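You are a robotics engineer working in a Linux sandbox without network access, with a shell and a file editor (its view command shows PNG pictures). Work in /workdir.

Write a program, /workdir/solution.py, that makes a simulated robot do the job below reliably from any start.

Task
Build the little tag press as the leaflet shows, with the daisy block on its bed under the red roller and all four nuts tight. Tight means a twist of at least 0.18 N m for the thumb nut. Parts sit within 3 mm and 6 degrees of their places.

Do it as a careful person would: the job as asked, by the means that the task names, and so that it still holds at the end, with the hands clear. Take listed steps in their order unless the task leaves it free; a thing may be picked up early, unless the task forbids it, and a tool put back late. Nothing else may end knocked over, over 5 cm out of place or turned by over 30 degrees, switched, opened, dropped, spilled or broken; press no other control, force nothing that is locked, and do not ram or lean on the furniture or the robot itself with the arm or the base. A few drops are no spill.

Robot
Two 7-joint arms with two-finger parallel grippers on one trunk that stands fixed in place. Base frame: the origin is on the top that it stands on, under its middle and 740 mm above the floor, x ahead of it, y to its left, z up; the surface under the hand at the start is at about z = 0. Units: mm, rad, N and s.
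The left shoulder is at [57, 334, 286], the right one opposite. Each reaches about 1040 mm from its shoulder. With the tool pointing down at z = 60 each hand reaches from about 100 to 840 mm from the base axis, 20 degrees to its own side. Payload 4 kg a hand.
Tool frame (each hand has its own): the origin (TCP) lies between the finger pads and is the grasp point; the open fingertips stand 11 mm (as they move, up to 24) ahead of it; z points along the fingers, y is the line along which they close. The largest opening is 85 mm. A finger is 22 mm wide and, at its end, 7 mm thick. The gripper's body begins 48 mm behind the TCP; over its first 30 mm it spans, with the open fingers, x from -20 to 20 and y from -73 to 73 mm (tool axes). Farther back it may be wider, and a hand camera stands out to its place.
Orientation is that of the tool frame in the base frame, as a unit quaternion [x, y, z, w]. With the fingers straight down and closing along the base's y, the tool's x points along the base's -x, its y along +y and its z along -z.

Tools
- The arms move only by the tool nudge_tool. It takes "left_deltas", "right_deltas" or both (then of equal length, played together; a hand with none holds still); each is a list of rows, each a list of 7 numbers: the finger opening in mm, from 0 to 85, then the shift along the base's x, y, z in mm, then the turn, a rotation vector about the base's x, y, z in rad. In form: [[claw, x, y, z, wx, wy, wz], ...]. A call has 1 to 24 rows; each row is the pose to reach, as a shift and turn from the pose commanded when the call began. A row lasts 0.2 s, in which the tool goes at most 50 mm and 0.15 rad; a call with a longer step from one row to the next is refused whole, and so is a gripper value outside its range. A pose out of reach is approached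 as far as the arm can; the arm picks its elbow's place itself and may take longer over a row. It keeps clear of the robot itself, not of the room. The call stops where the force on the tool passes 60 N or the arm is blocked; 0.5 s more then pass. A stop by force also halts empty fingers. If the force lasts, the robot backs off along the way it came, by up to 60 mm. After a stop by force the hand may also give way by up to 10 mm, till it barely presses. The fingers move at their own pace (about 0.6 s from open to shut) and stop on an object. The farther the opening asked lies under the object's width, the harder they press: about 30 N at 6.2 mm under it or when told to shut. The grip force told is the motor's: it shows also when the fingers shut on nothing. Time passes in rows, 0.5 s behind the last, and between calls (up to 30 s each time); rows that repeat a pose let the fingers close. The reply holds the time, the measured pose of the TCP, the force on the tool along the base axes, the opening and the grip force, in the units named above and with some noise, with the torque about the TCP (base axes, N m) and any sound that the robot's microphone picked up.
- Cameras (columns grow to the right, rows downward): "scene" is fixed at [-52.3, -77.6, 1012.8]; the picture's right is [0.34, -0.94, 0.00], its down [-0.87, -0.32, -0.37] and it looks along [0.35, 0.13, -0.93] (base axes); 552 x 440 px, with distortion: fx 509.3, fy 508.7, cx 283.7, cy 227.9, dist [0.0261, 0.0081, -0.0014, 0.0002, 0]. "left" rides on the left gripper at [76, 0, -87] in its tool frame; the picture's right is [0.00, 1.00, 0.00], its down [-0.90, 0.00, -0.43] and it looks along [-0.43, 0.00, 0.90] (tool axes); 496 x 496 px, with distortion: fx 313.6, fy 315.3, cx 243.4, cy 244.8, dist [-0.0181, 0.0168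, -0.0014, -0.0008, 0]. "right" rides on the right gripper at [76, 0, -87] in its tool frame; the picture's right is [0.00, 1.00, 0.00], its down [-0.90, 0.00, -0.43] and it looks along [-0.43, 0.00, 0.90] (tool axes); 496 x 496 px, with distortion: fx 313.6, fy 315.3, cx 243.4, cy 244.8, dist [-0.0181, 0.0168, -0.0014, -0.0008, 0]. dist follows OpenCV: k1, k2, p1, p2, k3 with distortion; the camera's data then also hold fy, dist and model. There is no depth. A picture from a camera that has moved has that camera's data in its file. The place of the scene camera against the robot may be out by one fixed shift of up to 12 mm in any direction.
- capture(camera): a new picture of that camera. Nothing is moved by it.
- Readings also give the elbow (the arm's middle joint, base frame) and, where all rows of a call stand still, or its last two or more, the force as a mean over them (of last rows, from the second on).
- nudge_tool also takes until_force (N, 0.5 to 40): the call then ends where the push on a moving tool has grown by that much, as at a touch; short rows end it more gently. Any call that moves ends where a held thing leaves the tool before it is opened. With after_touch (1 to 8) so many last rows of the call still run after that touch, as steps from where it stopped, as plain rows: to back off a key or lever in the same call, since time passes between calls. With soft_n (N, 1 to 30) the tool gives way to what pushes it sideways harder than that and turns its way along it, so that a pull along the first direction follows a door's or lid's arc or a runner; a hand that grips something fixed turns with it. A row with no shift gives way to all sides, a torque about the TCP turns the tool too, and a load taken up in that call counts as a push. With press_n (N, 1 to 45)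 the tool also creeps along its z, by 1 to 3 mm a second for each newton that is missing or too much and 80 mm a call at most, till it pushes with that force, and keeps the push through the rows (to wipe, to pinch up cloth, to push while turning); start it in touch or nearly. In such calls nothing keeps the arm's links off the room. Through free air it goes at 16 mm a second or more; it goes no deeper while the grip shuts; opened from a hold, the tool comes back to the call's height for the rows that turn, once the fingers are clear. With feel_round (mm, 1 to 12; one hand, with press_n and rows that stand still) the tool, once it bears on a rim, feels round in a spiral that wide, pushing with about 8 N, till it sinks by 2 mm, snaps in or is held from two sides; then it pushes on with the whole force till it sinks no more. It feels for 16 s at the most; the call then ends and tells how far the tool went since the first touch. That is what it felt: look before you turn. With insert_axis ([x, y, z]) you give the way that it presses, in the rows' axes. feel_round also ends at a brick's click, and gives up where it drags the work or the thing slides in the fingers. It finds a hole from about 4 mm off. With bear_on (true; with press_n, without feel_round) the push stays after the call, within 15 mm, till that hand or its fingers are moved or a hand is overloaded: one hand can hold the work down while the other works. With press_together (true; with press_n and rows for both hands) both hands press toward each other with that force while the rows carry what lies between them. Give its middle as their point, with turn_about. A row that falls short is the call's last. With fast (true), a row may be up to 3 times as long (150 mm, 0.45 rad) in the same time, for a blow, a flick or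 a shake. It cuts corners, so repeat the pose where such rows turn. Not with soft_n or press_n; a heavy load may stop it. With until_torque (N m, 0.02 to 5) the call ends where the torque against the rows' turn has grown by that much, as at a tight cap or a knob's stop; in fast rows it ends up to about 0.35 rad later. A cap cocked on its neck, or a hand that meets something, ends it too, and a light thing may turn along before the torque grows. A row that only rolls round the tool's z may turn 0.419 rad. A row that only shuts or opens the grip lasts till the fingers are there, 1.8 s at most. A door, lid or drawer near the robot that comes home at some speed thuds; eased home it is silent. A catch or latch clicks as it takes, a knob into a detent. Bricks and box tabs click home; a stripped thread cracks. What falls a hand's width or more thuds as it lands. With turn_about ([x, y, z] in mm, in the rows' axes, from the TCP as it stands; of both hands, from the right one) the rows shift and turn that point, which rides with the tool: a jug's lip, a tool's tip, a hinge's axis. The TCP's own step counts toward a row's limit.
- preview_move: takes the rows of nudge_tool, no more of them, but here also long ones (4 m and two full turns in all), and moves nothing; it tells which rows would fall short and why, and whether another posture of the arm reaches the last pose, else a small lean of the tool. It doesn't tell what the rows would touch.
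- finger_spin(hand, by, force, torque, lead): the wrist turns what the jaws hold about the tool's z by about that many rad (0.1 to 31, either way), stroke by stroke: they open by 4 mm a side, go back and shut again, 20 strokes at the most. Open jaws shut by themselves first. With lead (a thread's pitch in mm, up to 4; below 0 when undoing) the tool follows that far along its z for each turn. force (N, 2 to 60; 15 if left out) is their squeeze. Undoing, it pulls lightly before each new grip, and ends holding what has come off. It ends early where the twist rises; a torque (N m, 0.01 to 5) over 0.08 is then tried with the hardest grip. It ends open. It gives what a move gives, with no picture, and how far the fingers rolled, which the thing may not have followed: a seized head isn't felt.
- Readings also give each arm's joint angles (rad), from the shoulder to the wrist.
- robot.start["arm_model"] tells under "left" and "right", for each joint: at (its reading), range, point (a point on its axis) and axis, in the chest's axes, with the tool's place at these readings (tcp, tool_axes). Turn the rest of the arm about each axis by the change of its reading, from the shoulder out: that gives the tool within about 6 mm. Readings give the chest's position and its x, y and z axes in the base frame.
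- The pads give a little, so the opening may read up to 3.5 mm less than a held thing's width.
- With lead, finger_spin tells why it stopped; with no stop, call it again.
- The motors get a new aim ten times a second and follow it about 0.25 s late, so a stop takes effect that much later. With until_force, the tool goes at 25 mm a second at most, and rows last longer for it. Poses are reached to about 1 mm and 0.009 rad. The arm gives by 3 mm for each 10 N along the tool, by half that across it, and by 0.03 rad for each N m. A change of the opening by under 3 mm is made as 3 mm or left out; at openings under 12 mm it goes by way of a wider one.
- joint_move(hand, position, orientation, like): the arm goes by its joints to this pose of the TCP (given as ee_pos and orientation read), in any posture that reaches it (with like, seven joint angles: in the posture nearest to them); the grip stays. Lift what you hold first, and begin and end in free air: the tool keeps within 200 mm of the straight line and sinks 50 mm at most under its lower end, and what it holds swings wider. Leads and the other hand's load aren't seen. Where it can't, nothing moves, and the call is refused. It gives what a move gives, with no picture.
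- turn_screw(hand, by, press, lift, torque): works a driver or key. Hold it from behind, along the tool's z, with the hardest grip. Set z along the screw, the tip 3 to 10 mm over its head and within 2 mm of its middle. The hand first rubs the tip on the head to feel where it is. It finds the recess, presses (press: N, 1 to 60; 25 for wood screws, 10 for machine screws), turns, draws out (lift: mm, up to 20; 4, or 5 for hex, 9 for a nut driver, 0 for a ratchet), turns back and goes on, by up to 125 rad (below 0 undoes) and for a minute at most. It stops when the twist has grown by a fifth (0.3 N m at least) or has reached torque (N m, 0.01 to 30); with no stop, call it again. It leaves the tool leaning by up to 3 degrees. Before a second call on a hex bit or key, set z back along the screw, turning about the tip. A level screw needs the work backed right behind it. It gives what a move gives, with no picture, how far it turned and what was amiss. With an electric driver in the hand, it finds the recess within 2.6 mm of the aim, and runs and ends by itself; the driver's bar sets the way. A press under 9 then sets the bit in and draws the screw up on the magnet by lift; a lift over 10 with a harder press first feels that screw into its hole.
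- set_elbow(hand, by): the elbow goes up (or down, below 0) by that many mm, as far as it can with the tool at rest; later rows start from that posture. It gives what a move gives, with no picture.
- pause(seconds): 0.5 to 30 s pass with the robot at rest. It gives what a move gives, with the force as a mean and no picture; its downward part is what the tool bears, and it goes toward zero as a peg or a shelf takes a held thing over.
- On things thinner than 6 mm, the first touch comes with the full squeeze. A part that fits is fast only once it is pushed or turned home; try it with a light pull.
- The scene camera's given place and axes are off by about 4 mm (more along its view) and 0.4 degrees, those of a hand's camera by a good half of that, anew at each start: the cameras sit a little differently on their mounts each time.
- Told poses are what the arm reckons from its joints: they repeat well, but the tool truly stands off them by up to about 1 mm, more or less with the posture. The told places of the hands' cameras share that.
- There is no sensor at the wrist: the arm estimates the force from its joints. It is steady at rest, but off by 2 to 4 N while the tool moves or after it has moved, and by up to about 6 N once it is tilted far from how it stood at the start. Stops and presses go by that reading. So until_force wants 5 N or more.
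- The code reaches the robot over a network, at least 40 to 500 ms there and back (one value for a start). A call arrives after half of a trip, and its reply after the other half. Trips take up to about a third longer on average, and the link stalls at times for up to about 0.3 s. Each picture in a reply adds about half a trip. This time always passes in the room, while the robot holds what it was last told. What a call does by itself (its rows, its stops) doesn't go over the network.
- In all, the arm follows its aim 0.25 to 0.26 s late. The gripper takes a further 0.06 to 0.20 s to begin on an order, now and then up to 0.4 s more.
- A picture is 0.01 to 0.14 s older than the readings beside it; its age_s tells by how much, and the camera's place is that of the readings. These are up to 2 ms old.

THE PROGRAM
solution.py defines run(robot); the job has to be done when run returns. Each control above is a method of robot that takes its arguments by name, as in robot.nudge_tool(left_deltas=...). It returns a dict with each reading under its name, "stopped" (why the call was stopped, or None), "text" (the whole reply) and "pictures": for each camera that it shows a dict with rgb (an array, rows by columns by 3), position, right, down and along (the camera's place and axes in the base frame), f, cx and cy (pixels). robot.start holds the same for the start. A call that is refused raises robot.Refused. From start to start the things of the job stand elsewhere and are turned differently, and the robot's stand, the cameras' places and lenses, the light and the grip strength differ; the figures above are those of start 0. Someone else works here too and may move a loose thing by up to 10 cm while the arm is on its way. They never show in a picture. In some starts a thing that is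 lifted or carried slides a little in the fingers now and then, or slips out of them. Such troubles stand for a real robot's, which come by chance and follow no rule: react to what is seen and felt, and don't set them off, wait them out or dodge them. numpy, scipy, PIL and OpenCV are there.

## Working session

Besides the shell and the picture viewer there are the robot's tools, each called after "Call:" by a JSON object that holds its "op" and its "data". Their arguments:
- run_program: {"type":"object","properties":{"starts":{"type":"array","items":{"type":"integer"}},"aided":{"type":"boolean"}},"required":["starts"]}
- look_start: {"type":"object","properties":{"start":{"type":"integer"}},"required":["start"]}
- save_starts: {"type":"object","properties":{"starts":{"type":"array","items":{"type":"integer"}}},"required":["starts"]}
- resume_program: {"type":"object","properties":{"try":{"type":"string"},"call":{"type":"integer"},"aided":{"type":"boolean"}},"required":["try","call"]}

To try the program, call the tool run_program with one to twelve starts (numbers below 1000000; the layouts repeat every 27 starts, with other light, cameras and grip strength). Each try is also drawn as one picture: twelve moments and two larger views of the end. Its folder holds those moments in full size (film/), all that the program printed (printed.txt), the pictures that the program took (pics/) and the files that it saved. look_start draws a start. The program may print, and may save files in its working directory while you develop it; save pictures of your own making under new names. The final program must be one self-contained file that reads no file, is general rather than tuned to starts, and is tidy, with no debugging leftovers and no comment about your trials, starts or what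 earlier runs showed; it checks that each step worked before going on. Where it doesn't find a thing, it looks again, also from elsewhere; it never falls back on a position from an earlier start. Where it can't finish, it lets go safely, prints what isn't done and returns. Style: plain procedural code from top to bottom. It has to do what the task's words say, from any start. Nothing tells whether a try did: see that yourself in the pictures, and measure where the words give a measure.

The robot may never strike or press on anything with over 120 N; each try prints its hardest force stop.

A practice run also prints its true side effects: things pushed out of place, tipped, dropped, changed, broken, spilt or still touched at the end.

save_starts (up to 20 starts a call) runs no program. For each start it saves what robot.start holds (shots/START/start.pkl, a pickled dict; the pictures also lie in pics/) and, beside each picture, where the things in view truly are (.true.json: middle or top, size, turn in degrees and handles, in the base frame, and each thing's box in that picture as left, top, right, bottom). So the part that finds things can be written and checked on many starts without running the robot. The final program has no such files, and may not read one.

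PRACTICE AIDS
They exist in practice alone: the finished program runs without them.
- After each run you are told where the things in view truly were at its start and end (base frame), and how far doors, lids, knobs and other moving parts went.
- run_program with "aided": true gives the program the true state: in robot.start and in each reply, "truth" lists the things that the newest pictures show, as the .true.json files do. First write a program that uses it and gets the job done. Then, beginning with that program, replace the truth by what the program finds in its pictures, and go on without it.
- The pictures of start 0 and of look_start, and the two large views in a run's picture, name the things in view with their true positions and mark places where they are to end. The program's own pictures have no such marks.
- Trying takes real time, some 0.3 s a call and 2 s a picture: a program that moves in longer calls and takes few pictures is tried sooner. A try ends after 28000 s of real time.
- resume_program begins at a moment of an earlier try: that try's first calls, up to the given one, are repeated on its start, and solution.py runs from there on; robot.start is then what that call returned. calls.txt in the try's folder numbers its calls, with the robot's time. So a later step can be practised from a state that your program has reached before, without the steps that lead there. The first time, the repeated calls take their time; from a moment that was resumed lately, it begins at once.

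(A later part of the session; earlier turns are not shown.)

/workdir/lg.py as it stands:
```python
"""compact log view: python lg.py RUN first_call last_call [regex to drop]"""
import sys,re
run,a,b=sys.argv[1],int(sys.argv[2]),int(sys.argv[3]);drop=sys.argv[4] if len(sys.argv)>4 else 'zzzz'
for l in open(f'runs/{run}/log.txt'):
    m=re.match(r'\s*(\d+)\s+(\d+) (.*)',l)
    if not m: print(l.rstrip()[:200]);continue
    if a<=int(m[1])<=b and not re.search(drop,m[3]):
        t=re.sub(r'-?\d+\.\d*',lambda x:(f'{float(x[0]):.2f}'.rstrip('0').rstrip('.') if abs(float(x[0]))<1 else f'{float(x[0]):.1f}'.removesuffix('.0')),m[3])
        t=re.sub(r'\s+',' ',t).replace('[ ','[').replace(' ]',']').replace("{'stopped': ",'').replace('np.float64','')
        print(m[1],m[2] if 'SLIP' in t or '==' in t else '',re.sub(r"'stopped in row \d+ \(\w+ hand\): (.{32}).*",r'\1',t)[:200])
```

```bash
cd /workdir && ls src && ls runs | tail -15
```

```text
Run 017 (aided log; 2,5,7,8,10,11,13,14,16,17,21,26): 10/12; 16 = bed misfit 3 mm along X (rim spacing local minimum) + regrip on lips; 21 = robot's own body check (10 mm round OPEN gripper vs arm bases) + no retry in clear_round_press.
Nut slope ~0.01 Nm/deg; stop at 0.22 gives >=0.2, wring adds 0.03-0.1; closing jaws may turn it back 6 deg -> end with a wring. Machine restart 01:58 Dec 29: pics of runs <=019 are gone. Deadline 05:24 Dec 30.
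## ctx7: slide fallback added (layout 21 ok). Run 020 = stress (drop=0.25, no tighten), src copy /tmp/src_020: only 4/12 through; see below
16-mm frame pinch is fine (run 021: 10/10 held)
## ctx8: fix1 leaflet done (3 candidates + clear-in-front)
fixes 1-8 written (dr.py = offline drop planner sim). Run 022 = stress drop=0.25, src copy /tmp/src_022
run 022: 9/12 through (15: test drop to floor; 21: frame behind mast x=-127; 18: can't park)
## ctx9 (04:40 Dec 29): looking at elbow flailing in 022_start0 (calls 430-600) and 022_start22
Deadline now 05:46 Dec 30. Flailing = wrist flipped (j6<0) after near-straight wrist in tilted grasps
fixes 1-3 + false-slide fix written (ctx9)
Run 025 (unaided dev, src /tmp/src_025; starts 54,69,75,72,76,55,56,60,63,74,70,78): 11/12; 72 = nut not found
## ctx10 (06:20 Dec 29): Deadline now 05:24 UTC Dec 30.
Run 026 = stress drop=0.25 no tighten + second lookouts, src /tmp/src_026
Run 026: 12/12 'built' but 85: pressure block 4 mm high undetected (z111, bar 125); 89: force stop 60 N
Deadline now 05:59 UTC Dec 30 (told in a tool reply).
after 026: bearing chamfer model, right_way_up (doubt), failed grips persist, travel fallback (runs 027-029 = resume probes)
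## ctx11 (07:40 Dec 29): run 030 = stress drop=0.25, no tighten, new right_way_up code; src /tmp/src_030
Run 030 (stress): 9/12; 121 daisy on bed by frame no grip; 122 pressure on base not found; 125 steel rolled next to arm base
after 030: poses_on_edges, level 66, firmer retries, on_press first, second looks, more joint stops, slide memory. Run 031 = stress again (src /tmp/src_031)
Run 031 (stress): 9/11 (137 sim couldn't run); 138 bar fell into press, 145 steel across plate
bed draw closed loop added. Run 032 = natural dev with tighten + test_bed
a_head.py
b_shapes.py
c_camera.py
d_find.py
e_arm.py
f_room.py
g_grips.py
h_search.py
i_work.py
z_dev.py
031_start145
031_start146
031_start150
032_start163
032_start164
032_start168
032_start174
032_start177
032_start178
032_start179
032_start181
032_start182
032_start183
032_start184
032_start186
```

```bash
cd /workdir && cat an.sh && ./an.sh 032 2>&1 | head -150
```

```text
#!/bin/bash
# anomalies per run: an.sh PREFIX
for r in runs/$1_*; do r=${r#runs/}; echo -n "${r#*start}: "; python lg.py $r 0 9000 | python -c "
import sys,re
o=[];kind=''
for l in sys.stdin:
    w=l.split()
    if '== plan' in l: kind=w[4][:3]; o+=[w[0]+':relay-'+kind]*(0 if l.rstrip().endswith('False') else 0)
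    for key,t in (('SLIPPED','SLIP'),('bad grip','badgrip'),('put away','putaway'),('== slide','slide'),('REFUSED','REFUSED'),('by the joints','joints'),('Traceback','CRASH'),('by shape','shape'),(' drawn','drawn'),('SOUND','sound'),('TEST DROP','test'),(' hunt ','hunt'),('short by','short')):
        if key in l: o.append(w[0]+':'+t+('-'+kind if t in('SLIP','badgrip','putaway','hunt') else ''))
    if w[1:2]==['check'] and 'torque asked' not in l: o.append(w[0]+':CHECK?')
    if w[1:2]==['down']:
        z=float(re.findall(r'-?[\d.]+',l.split('down')[1])[2])
        if z>8.5: o.append(f'{w[0]}:stuck-{kind}{z:.0f}')
print(*o)"; done
163: 374:SLIP-bar 381:hunt-bar 490:stuck-nut12 654:drawn 663:drawn
164: 136:putaway-bed 605:short 605:badgrip-nut 613:hunt-nut 616:short 618:short 620:short 621:joints 682:drawn 691:drawn
168: 614:drawn 623:drawn
174: 219:drawn 291:SLIP-pre 298:hunt-pre 357:badgrip-pre 367:hunt-pre 619:stuck-nut10 714:drawn 723:drawn
177: 94:SLIP-fra 101:hunt-fra 311:drawn 386:SLIP-pre 393:hunt-pre 708:SLIP-nut 715:hunt-nut 780:drawn 789:drawn
178: 61:SLIP-fra 68:hunt-fra 223:drawn 406:badgrip-bar 413:hunt-bar 616:SLIP-nut 623:hunt-nut 648:stuck-nut14 656:stuck-nut14 740:drawn 749:drawn
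179: 553:drawn 562:drawn
181: 155:drawn 511:badgrip-nut 518:hunt-nut 581:drawn 590:drawn
182: 143:drawn 549:drawn 561:drawn
183: 26:slide 37:hunt- 193:SLIP-dai 200:hunt-dai 632:drawn 641:drawn
184: 193:SLIP-bea 200:hunt-bea 373:joints 465:stuck-nut11 497:joints 503:badgrip-nut 510:hunt-nut 723:drawn 732:drawn
186: 552:drawn 561:drawn
```

```bash
cd /workdir && cat src/i_work.py
```

```text
# ---------------------------------------------------------------- handling the parts

NAMES = {"frame": "side frame", "steel": "steel roller", "bed": "press bed", "daisy": "daisy block",
         "bearing": "bearing block", "rubber": "rubber roller", "pressure": "pressure block", "bar": "bridge bar",
         "nut": "thumb nut"}
OVER_STUDS = 163
NUT_TWIST = 0.22


def tool_for(place):
    """The tool pose that brings the load to this place."""
    return place @ inverse(state["load"][1])


def fit_load(view, in_hand, spread, starts=(pose(),)):
    thing = MODELS[state["load"][0]], view["tool"] @ in_hand
    share, motion = best_fit([view], [thing], starts, spread, view["tool"], scenery()[:-1])
    return share, inverse(view["tool"]) @ motion @ thing[1]


def gauge_load(view):
    """Measures a gripped part while it still stands, and how far from there the camera alone would put it."""
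    kind, in_hand = state["load"]
    _, in_hand = fit_load(view, in_hand, (1.5, 0.5, 0.05, 0.01, 0.003, 0.02), [flat(x, 0) for x in (0, -2, 2)])
    _, seen = fit_load(view, in_hand, (2, 0.5, 3, 0.01, 0.02, 0.02))
    note("gauge", kind, vec(in_hand @ inverse(state["load"][1])), vec(seen @ inverse(in_hand)), _)  #DEV
    keep("gauge", view, [(kind, view["tool"] @ in_hand)])  #DEV
    state["load"] = kind, in_hand
    state["bias"] = seen @ inverse(in_hand) if distance(seen, in_hand) < 5 else pose()


def measure_load(view):
    """Measures how the load sits in the fingers. Tells whether it is seen there, about as it was gripped."""
    kind, seen = state["load"][0], state["bias"] @ state["load"][1]
    firm = fit_load(view, seen, (0.5, 0.5, 0.05, 0.01, 0.005, 0.02))
    slides = [pose((x, 0, z), turn * Y) for x in (0, -5, 5) for z in (0, 5, 11, 18) for turn in (0, -0.15, 0.15)]
    loose = fit_load(view, seen, (3, 0.5, 3, 0.01, 0.1, 0.02), slides[:1] if firm[0] > 0.75 else slides)
    slid = loose[1] @ inverse(firm[1])
    changed = distance(slid, pose()) > 1.5 or np.linalg.norm(turn_between(pose(), slid)) > 0.015
    explained = [edges_explained(view, MODELS[kind], view["tool"] @ in_hand) for _, in_hand in (firm, loose)]
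    share, seen = loose if changed and loose[0] > firm[0] + 0.11 and explained[1] > explained[0] else firm
    note("load", kind, vec(firm[1] @ inverse(state["bias"] @ state["load"][1])), firm[0], vec(slid), loose[0], "SLID" * (seen is loose[1]))  #DEV
    keep("load", view, [(kind, view["tool"] @ seen)])  #DEV
    if share < 0.3:
        return False
    state["load"] = kind, inverse(state["bias"]) @ seen
    slid = state["load"][1] @ state["plan"]["grip"]
    return distance(slid, pose()) < 7 and np.linalg.norm(turn_between(pose(), slid)) < 0.15


def lift_out(hand, place):
    """Lifts the load straight up till nothing is round it any more. Tells whether it came free."""
    kind, start, room = state["load"][0], tool_pose(hand), obstacles(hand, press_things())
    hemmed = [height for height in range(30, 160, 10) if part_gap(kind, raised(place, height), room) < 3]
    if not hemmed:
        return move(hand, [raised(start, 30)], step=10)
    return move(hand, [raised(start, hemmed[-1] + 20)], step=5, until_force=20)


def take(plan):
    """Grips a part as planned and lifts it. Tells whether it is in the fingers."""
    part, hand, grip, width = plan["part"], plan["hand"], plan["grip"], plan["width"]
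    planned = plan["from"] @ grip
    state["claw"][hand] = open_width(width)
    if not travel(hand, backed_off(planned)):
        part["failed"].append((hand, planned))
        return False
    part["pose"] = plan["from"]
    if not confirm(look(hand), part):
        hunt(part, plan["from"][:3, 3])
        return False
    place = part["pose"]
    goal = place @ grip
    if distance(goal, planned) > 6 or np.linalg.norm(turn_between(planned, goal)) > 0.15:
        return False
    move(hand, [backed_off(goal, 45), goal], step=5, until_force=10)
    off = inverse(tool_pose(hand)) @ goal
    note("at grip", vec(off), np.array(reading(hand, "ft_force")))  #DEV
    if distance(off, pose()) < 3 and -4 < set_claw(hand, 0) - width < 3:
        note("gripped", reading(hand, "opening"), reading(hand, "gripper_force"))  #DEV
        in_hand = pose(off[:3, 3] * (1, 0, 1), turn_between(pose(), off) * Y) @ inverse(grip)
        state.update(plan=plan, load=(part["kind"], in_hand))
        part["pose"] = None
        gauge_load(look(hand))
        if lift_out(hand, place):
            return True
        move(hand, [goal], step=5, until_force=10)
    note("bad grip", reading(hand, "opening"))  #DEV
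    state["load"] = None
    set_claw(hand, open_width(width))
    move(hand, [backed_off(tool_pose(hand))], step=15)
    part["failed"].append((hand, goal))
    hunt(part, place[:3, 3], [place])
    return False


def let_go(hand):
    """Opens a little, draws back and opens wider."""
    width, state["load"] = reading(hand, "opening"), None
    set_claw(hand, width + 8)
    move(hand, [backed_off(tool_pose(hand), 18)], step=8)
    state["claw"][hand] = open_width(width)
    move(hand, [backed_off(tool_pose(hand), BACK_OFF - 18)], step=25)


def set_down(hand, part, place):
    """Stands the load on the table. Tells whether it is there."""
    if not travel(hand, raised(tool_for(place), 20)):
        return False
    measure_load(look(hand))
    goal = raised(tool_for(place), max(0, 0.5 - lowest(tool_for(place), round(reading(hand, "opening")))))
    if move(hand, [raised(goal, 6)], step=5, until_force=10):
        move(hand, [raised(goal, -1)], step=1.5, until_force=6)
    note("set down", vec(inverse(place) @ load_pose()))  #DEV
    if tool_pose(hand)[2, 3] - goal[2, 3] > 5:
        state["bare"] = np.minimum(state["bare"], np.linalg.norm(GROUND - place[:3, 3], axis=2) - 50)
        move(hand, [raised(goal, 40)], step=15)
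        return False
    let_go(hand)
    part["pose"] = place
    return True


def put_away(hand, part):
    """Frees the hand of its load on a bare place nearby; where there is none, on whatever is under it."""
    room, width = obstacles(hand, known_things()), round(reading(hand, "opening"))
    for attempt in range(5):
        places, here = np.reshape(relay_places(part, load_pose()), (-1, 4, 4)), tool_pose(hand)
        tools = tool_for(places)
        costs = 10 * tools[:, 2, 2] - 8 * places[:, 2, 2] + np.maximum(0, -lowest(tools, width))
        costs += [distance(here, tool) / 30 + 2 * np.linalg.norm(turn_between(here, tool)) for tool in tools]
        costs += strain(hand, tools, backed_off(tools), raised(tools, 40)) if len(tools) else 0
        clear = (places[k] for k in np.argsort(costs)
                 if np.isfinite(costs[k]) and grip_gap(hand, tools[k], width, room) > 3)
        if any(set_down(hand, part, place) for place in itertools.islice(clear, attempt, attempt + 1)):
            return
    height = underside(tool_pose(hand), width, state["load"])
    move(hand, [raised(tool_pose(hand), -height - 2)], step=5, until_force=8)
    place = load_pose()
    let_go(hand)
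    hunt(part, place[:3, 3])


def hover(hand, seat, height):
    """Holds the load that high over its seat and measures both. Tells whether all is as it should be."""
    move(hand, [raised(tool_for(state["press"] @ seat), height)], step=5, until_force=14)
    view = look(hand)
    shown = measure_load(view) and measure_press([view])
    note("hover", vec(inverse(state["press"] @ seat) @ load_pose()))  #DEV
    return shown


def insert(hand, kind, seat):
    """Lowers the load into its seat. Tells whether it got all the way down."""
    entry, stop = ENTRY[kind] - seat[2, 3], state["plan"]["let go"]
    stages = [(entry + 3, 3, 10), (max(entry - 8, stop + 2), 2, 7)] + [(stop + 8, 5, 10)] * int(entry > stop + 17)
    stages.append((stop if stop and kind != "nut" else stop - 3, 1.5, 6))
    down = seat[2, 3] + stop + np.clip(entry - stop - 2.5, 2, 3.5)
    for aside, firmer in ((0, 0), (0, 3), (1.2, 4), (-1.2, 5)):
        if not (hover(hand, seat, entry + 16) and hover(hand, seat, entry + 9)):
            break
        goal = tool_for(state["press"] @ seat) @ pose((aside, 0, 0))
        for height, step, force in stages:
            if not move(hand, [raised(goal, height)], step=step, until_force=force + firmer):
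                break
        if down < load_pose()[2, 3] < down + 20:
            measure_load(look(hand))
        note("down", vec(inverse(state["press"] @ seat) @ load_pose()), np.array(reading(hand, "ft_force")))  #DEV
        if load_pose()[2, 3] < down:
            return True
        move(hand, [raised(tool_pose(hand), ENTRY[kind] + 16 - load_pose()[2, 3])], step=8)
    move(hand, [raised(tool_pose(hand), max(0, OVER_STUDS - load_pose()[2, 3]))], step=10)
    return False


def bring(hand, kind, seat):
    """Carries the load to a place high over its seat. Returns the seat, turned as suits the arm, or None."""
    for _ in range(3):
        choices = seat_choices(hand, kind, seat, state["load"][1])
        if not choices:
            return None
        seat = choices[0][1]
        if not travel(hand, raised(tool_for(state["press"] @ seat), OVER_STUDS - seat[2, 3])):
            return None
        view, expected = look(hand), state["press"]
        if not measure_load(view):
            return None
        if not measure_press([view]):
            find_press()
        elif distance(expected, state["press"]) < 8:
            return seat
    return None


def look_down_at(hand, part, seat):
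    """Rises over the press and measures a part near its seat. Returns its pose, or None where it isn't seen there."""
    move(hand, [raised(tool_pose(hand), max(0, 205 - tool_pose(hand)[2, 3]))])
    view, kind = look(hand), part["kind"]
    measure_press([view])
    place, starts, spread = state["press"] @ seat, [pose()], (1, 1, 1, 0.02, 0.02, 0.02)
    if kind == "nut":
        starts, spread = [pose(z * UP) for z in (0, 2.5, 5)], (0.1, 0.1, 1, 0.02, 0.02, 1e-4)
    elif kind == "bed":
        starts, spread = [flat(x, 0) for x in (0, -2, 2, -4, 4)], (1, 1, 0.3, 0.002, 0.002, 0.02)
    share, motion = best_fit([view], [(MODELS[kind], place)], starts, spread, place, scenery(part))
    frame = motion @ place
    note("in seat", kind, vec(inverse(state["press"] @ seat) @ frame), share)  #DEV
    keep("seat", view, [(kind, frame)])  #DEV
    return right_way_up(view, part, frame) if share > 0.5 else None


def lies_in(part, seat):
    """Whether a part's measured pose is that of this seat, either way round.

    A nut may still be up on its thread, and the bed anywhere along its supports.
    """
    if part["pose"] is None:
        return False
    off, kind = inverse(state["press"] @ seat) @ part["pose"], part["kind"]
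    axes = [2] if kind == "nut" else [0] if kind in ON_REST else [0, 2]
    in_line = all(abs(off[axis, axis]) > np.cos(0.1 if kind == "nut" else 0.06) for axis in axes)
    upright = off[2, 2] > 0 or kind in ("bar", *ON_REST)
    shift = apply(off, MODELS[kind]["middle"]) - MODELS[kind]["middle"]
    centred = np.linalg.norm(shift[:2] / ((45, 4) if kind == "bed" else 2.2)) < 1
    return in_line and upright and centred and -3 < shift[2] < (8 if kind == "nut" else 2.6)


def build_in(hand, part, seat):
    """Leaves the load in its seat, and measures where it then lies."""
    seat = bring(hand, part["kind"], seat)
    if seat is not None and insert(hand, part["kind"], seat):
        let_go(hand)
        part["pose"] = look_down_at(hand, part, seat)
        if not lies_in(part, seat):
            hunt(part, (state["press"] @ seat)[:3, 3], [state["press"] @ seat])


def carry_out(plan, seat):
    """Takes a part and brings it to the seat or to the place that the plan names. Finds it again if it falls."""
    part, hand = plan["part"], plan["hand"]
    note("== plan", part["kind"], hand, plan["cost"], vec(plan["from"]), vec(plan["grip"]), plan["relay"] is not None and vec(plan["relay"]))  #DEV
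    try:
        if take(plan) and measure_load(look(hand)):
            test_drop(plan, seat)  #DEV
            if plan["relay"] is None:
                build_in(hand, part, seat)
            else:
                set_down(hand, part, plan["relay"])
        if state["load"]:
            note("put away")  #DEV
            part["failed"].append((hand, plan["from"] @ plan["grip"]))
            put_away(hand, part)
    except Slipped:
        near, state["load"] = load_pose()[:3, 3], None
        note("SLIPPED", near, extras(state["reply"]))  #DEV
        set_claw(hand, open_width(plan["width"]))
        move(hand, [backed_off(tool_pose(hand), 50)], step=5, until_force=15)
        place = state["press"] @ seat
        hunt(part, near, [place] * int(np.linalg.norm((near - place[:3, 3])[:2]) < 40))


def slide(part):
    """Lays the shut fingers on a part that no hand can take, and slides it. Tells whether there was room to."""
    plan = plan_slide(part)
    if plan is None:
        return False
    hand, tool, shift = plan
    note("== slide", part["kind"], hand, vec(part["pose"]), vec(tool), shift)  #DEV
    state["claw"][hand], part["failed"] = 0, [*part["failed"][-2:], (hand, tool)]
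    if travel(hand, backed_off(tool)):
        if move(hand, [backed_off(tool, 12)], step=5, until_force=10):
            move(hand, [backed_off(tool, -4)], step=2, until_force=6)
        if distance(tool_pose(hand), tool) < 8:
            part["failed"] = []
            move(hand, [pose(shift) @ tool_pose(hand)], step=5, press_n=7)
            note("slid", vec(inverse(tool) @ tool_pose(hand)), np.array(reading(hand, "ft_force")))  #DEV
        move(hand, [backed_off(tool_pose(hand))], step=15)
    hunt(part, part["pose"][:3, 3] + shift, [pose(shift) @ part["pose"]])
    return True


def loose_parts(kind=None):
    return [part for part in state["parts"] if part["seat"] is None and kind in (None, part["kind"])]


def on_press(part):
    corners = apply(inverse(state["press"]) @ part["pose"], MODELS[part["kind"]]["cloud"])
    return np.all(np.abs(corners[:, :2]) < MODELS["base"]["half"][:2], axis=1).any()


def first_seat(part):
    return dict(STEPS)[part["kind"]][0]


def plan_aside(part, away_from=None):
    """A plan to move a part to a place on the table from where it can be fetched later, or None."""
    return plan_grip(part, first_seat(part), relay_places(part, part["pose"], away_from), direct=False)


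def plan_by_relay(part, seat):
    """A plan that may lead over the table. A roller that no hand can take from above is tried from aslant."""
    lying = part["pose"]
    plans = [plan_grip(part, seat, relay_places(part, lying), stands_upright(part))]
    if plans[0] is None and part["kind"] in ON_REST:
        for roll in (0.26, -0.26, 0.44, -0.44):
            part["pose"] = brought_to_rest(part["kind"], lying) @ pose(turn=roll * X)
            plans.append(plan_aside(part))
        part["pose"] = lying
    return cheapest(plans)


def cheapest(plans):
    return min(filter(None, plans), key=lambda plan: plan["cost"], default=None)


def choose(parts, seat):
    """The easiest plan to bring one of these parts nearer to its seat, or None."""
    plan = cheapest(plan_grip(part, seat) for part in parts if stands_upright(part))
    if plan and plan["cost"] <= RELAY_COST:
        return plan
    return cheapest([plan, *(plan_by_relay(part, seat) for part in parts)])


def make_room(part):
    """Moves a neighbour away from a part that no hand can take, or else slides the part. Tells whether it could."""
    near = [(other, other["pose"]) for other in loose_parts()
            if other is not part and other["pose"] is not None and distance(other["pose"], part["pose"]) < 170]
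    near.sort(key=lambda entry: distance(entry[1], part["pose"]))
    blocker = None
    for other, _ in near[:4]:
        other["pose"] = None
        if plan_by_relay(part, first_seat(part)):
            blocker = other
            break
    for other, place in near:
        other["pose"] = place
    if blocker and (plan := plan_aside(blocker, part["pose"][:3, 3])):
        carry_out(plan, first_seat(blocker))
        return True
    return slide(part)


def clear_round_press():
    """Moves those parts aside that the hands could no longer reach once the press has grown."""
    for part in loose_parts():
        earlier = [(MODELS[kind], state["press"] @ seat) for kind, seats in
                   itertools.takewhile(lambda step: step[0] != part["kind"], STEPS) for seat in seats]
        for _ in range(6):
            if part["pose"] is None or distance(part["pose"], state["press"]) > 300:
                break
            if plan_grip(part, None, in_the_way=earlier):
                break
            if plan := plan_aside(part):
                carry_out(plan, first_seat(part))
            elif not slide(part):
                break


def measure_bed(bed):
    """Measures where the bed lies along its supports, and the daisy block with it."""
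    daisy = [part for part in state["parts"] if part["kind"] == "daisy" and part["seat"] is not None]
    starts, views = [flat(x, 0) for x in range(-44, 45, 2)], []
    for _ in range(3):
        views += look_at(raised(state["press"], 60)[:3, 3], 220, 1, views)
        if views and measure_press(views[-1:]):
            place, things = place_of(bed), [(MODELS[part["kind"]], place_of(part)) for part in (bed, *daisy)]
            others = [thing for thing in scenery(bed) if not daisy or thing[0] is not MODELS["daisy"]]
            share, motion = best_fit(views[-1:], things, starts, (1, 1, 0.3, 0.002, 0.002, 0.02), place, others)
            seat = inverse(state["press"]) @ motion @ place
            note("bed", vec(seat), share)  #DEV
            keep("bed", views[-1], [("bed", motion @ place)])  #DEV
            if share > 0.5:
                bed["seat"] = flat(*seat[:2, 3], wrap(2 * yaw_of(seat)) / 2, bed["seat"][2, 3])
                for part in daisy:
                    part["seat"] = raised(bed["seat"], 10)
                return
    raise Unfinished("the press bed isn't to be seen on its supports")


def draw(hand, shift):
    """Shifts the tool gently by this much, making up for what the arm gives."""
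    aim = tool_pose(hand)[:3, 3] + shift
    for _ in range(4):
        lacking = unit(shift) * ((aim - tool_pose(hand)[:3, 3]) @ unit(shift))
        if np.linalg.norm(lacking) < 0.5 or not move(hand, [pose(lacking) @ tool_pose(hand)], step=2, until_force=15):
            return


def draw_bed(bed, seat):
    """Takes the bed by an end and draws it along its supports to this seat."""
    width, choices = 2 * MODELS["bed"]["half"][1], []
    for hand, end, a in itertools.product(HANDS, (-85, -81, 81, 85), BOTH):
        goal = state["press"] @ seat @ grip_pose(a * Y, -UP, width, np.array((end, 0, 1.5)))
        start = pose((bed["seat"] - seat)[0, 3] * state["press"][:3, 0]) @ goal
        room = obstacles(hand, known_things(bed))
        gap = min(grip_gap(hand, tool, width, room) for tool in (start, goal))
        cost = strain(hand, start, goal, backed_off(start))[0] + 3 * (hand != state["hand"]) - 2 * min(gap, 4)
        choices += [(cost, hand, start, goal)] * int(gap > 0.3 and np.isfinite(cost))
    for _, hand, start, goal in sorted(choices, key=lambda choice: choice[0])[:3]:
        state["claw"][hand] = open_width(width)
        if travel(hand, backed_off(start)):
            if move(hand, [backed_off(start, 30), start], step=5, until_force=10):
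                set_claw(hand, 0)
                draw(hand, (goal - start)[:3, 3])
                note("drawn", vec(inverse(start) @ tool_pose(hand)), reading(hand, "opening"), np.array(reading(hand, "ft_force")))  #DEV
            let_go(hand)
            return


def centre_bed():
    """Sees to it that the bed lies in the middle of the press. Returns its seat."""
    bed = next(part for part in state["parts"] if part["kind"] == "bed")
    for allowed in (1.3, 1.3, 1.8, 2.4):
        measure_bed(bed)
        if distance(bed["seat"], first_seat(bed)) < allowed:
            return bed["seat"]
        draw_bed(bed, first_seat(bed))
    raise Unfinished("the press bed won't stay in the middle")


def find_some(kind):
    """The loose parts of a kind whose places are known, after a search if there is none."""
    if all(part["pose"] is None for part in loose_parts(kind)):
        rollers = [part["pose"] for part in loose_parts() if part["kind"] in ON_REST and part["pose"] is not None]
        hunt(loose_parts(kind)[0], rollers[0][:3, 3] if rollers and kind in ON_REST else None)
    return [part for part in loose_parts(kind) if part["pose"] is not None]


def install(kind, seat):
    """Puts one part of this kind into this seat, first any that has fallen onto the press. Returns that part."""
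    second_looks = 0
    for _ in range(20):
        if kind == "daisy":
            seat = raised(centre_bed(), 10)
        parts = find_some(kind)
        for part in parts:
            if lies_in(part, seat):
                part["seat"] = seat
                return part
        plan = choose([part for part in parts if on_press(part)], seat) or choose(parts, seat)
        if plan is None:
            if not any(make_room(part) for part in parts):
                second_looks += 1
                if second_looks > 2:
                    raise Unfinished(f"no hand can take a {NAMES[kind]}")
                hunt(parts[0], parts[0]["pose"][:3, 3], [parts[0]["pose"]])
        elif len(plan["part"]["failed"]) <= 3 or not slide(plan["part"]):
            carry_out(plan, seat)
    raise Unfinished(f"a {NAMES[kind]} won't go into its place")


def wring(hand):
    """Turns the nut between the fingers as far as the pads take it along. Shutting on it can turn it back a little."""
    set_claw(hand, 0)
    command("nudge_tool", **{hand + "_deltas": [[0, 0, 0, 0, 0, 0, -0.05 * k] for k in range(1, 7)]})
    set_claw(hand, 34)
    command("nudge_tool", **{hand + "_deltas": [[34, 0, 0, 0, 0, 0, 0.1 * k] for k in range(1, 4)]})
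    nut_yaw(hand)  #DEV


def spin_down(hand):
    """Spins the nut between the fingers down and wrings it home. Tells whether it then bears the twist."""
    rolled = 0
    while rolled < 50:
        reply = command("finger_spin", hand=hand, by=31, force=15, torque=NUT_TWIST, lead=1.0)
        note("spin", extras(reply), vec(inverse(state["press"]) @ tool_pose(hand))[:3])  #DEV
        rolled = np.inf if reply["stopped"] else rolled + max(reply.get("fingers rolled", 0), 8)
    nut_yaw(hand)  #DEV
    wring(hand)
    reply = command("finger_spin", hand=hand, by=3, force=15, torque=NUT_TWIST)
    note("check", extras(reply))  #DEV
    nut_yaw(hand)  #DEV
    wring(hand)
    return "torque asked for" in str(reply["stopped"])


def tighten(part):
    """Screws a nut that sits on its stud down till it is tight."""
    grip, seat = grips("nut")[0][0], part["seat"]
    for _ in range(4):
        choices = []
        for hand in HANDS:
            for cost, turned in seat_choices(hand, "nut", seat, inverse(grip)):
                roll = np.linalg.norm(turn_between(tool_pose(hand), state["press"] @ turned @ grip))
                choices.append((cost + roll + 5 * (hand != state["hand"]), hand, turned))
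        _, hand, turned = min(choices, key=lambda choice: choice[0])
        state["claw"][hand] = 34
        if not travel(hand, raised(state["press"] @ turned @ grip, 55)):
            continue
        place = look_down_at(hand, part, seat)
        if place is not None:
            goal = raised(state["press"] @ turned @ grip, np.clip(place[2, 3] - seat[2, 3], 1, 5))
            tight = move(hand, [raised(goal, 25), goal], step=5, until_force=10) and spin_down(hand)
            place = look_down_at(hand, part, seat)
            if tight and place is not None and place[2, 3] < seat[2, 3] + 2.5:
                return
    raise Unfinished("a thumb nut won't get tight")


def withdraw():
    """Sets down what is still held and parks the working hand."""
    hand = state["hand"]
    with contextlib.suppress(Unfinished, Slipped, state["robot"].Refused):
        if state["load"]:
            put_away(hand, state["plan"]["part"])
    state["load"] = None
    with contextlib.suppress(Unfinished, state["robot"].Refused):
        travel(state["hand"], parked(state["hand"]))


def run(robot):
    state.update(robot=robot, start=robot.start, reply=robot.start, hand="left", load=None, parts=[], fixed=[],
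                 claw={hand: 85.0 for hand in HANDS}, mount={hand: MOUNT for hand in HANDS})
    to_do = [(kind, seat) for kind, seats in STEPS for seat in seats]
    try:
        if not resumed():  #DEV
            first_look()
            clear_round_press()
        while to_do:
            kind, seat = to_do[0]
            if checkpoint(kind, seat): to_do.pop(0); continue  #DEV
            if kind == "rubber":
                centre_bed()
            part = install(kind, seat)
            if kind == "nut":
                tighten(part)
            to_do.pop(0)
        test_bed()  #DEV
        centre_bed()
        print("The press is built.")
    except (Unfinished, robot.Refused) as reason:
        missing = ", ".join(NAMES[kind] for kind, _ in to_do) or "the last check of the press bed"
        print(f"Stopped: {reason}. Not done: {missing}.")
    if "fence" in state:
        withdraw()
```

```bash
cd /workdir && for r in runs/032_*; do echo -n "${r#*start}: "; grep -h "in seat" $r/*.txt $r/*.log 2>/dev/null | grep -i "rubber\|steel" | cut -c1-150 | tr '\n' '|'; echo; done; ls runs/032_start182 | head -30
```

```text
163:  135    336 in seat steel [-0.72 -0.24  1.1   0.    0.61  0.01] 0.66| 297    660 in seat rubber [ 1.    0.19  1.1  -0.   -0.97 -0.05] 0.7|
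164:  123    267 in seat steel [ 1.05 -0.38  0.02  0.    0.17  0.17] 0.71| 328    602 in seat rubber [-0.23 -0.14 -1.44  0.   -0.09  0.03] 0.88|
168:  129    304 in seat steel [ 0.36  0.48 -0.07 -0.   -0.34 -0.  ] 0.77| 282    576 in seat rubber [ 0.94  0.08  1.45 -0.   -1.49  0.28] 0.86|
174:  104    225 in seat steel [-0.13  0.14  0.14 -0.    0.   -0.27] 0.74| 251    437 in seat rubber [ 1.28  0.87 -0.09  0.   -0.96 -0.22] 0.73|
177:  181    379 in seat steel [-0.14  0.39  0.04 -0.    0.02 -0.56] 0.61| 354    668 in seat rubber [ 0.92 -0.38  0.42 -0.   -1.3   0.01] 0.81|
178:  183    444 in seat steel [ 0.62 -0.14 -0.09  0.   -0.21  0.18] 0.78| 347    761 in seat rubber [ 0.68 -0.14 -0.27 -0.   -1.04  0.06] 0.69|
179:  122    255 in seat steel [ 0.11 -0.01  1.06  0.    1.38  0.01] 0.73| 260    465 in seat rubber [ 1.68 -0.02  0.13 -0.   -1.44 -0.01] 0.72|
181:  120    286 in seat steel [-0.59 -0.19  0.35 -0.    0.58 -0.85] 0.58| 268    538 in seat rubber [ 0.39 -0.52 -0.7  -0.   -0.54 -0.17] 0.76|
182:  109    250 in seat steel [-0.06 -0.83  0.44  0.    0.06  0.25] 0.73| 260    497 in seat rubber [ 1.12 -0.29 -0.02 -0.   -1.32  0.1 ] 0.72|
183:  142    320 in seat steel [-0.45  0.14  0.26 -0.    0.09 -0.34] 0.58| 337    663 in seat rubber [ 1.11 -0.11  0.22 -0.   -1.29 -0.13] 0.81|
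184:  114    243 in seat steel [ 0.74  0.48 -0.19 -0.   -0.1  -0.5 ] 0.66| 341    616 in seat rubber [ 0.8  -0.   -0.61 -0.   -0.11  0.12] 0.85|
186:  101    262 in seat steel [-0.66  0.28  0.27 -0.    0.05 -0.97] 0.68| 234    506 in seat rubber [ 0.31  0.04 -0.98 -0.    0.14  0.2 ] 0.91|
calls.txt
film
film.png
log.txt
pics
printed.txt
solution.py
state10_282.bin
state11_322.bin
state12_346.bin
state13_374.bin
state14_414.bin
state15_455.bin
state16_500.bin
state1_25.bin
state2_52.bin
state3_77.bin
state4_109.bin
state5_137.bin
state6_172.bin
state7_198.bin
state8_231.bin
state9_260.bin
views.pkl
```

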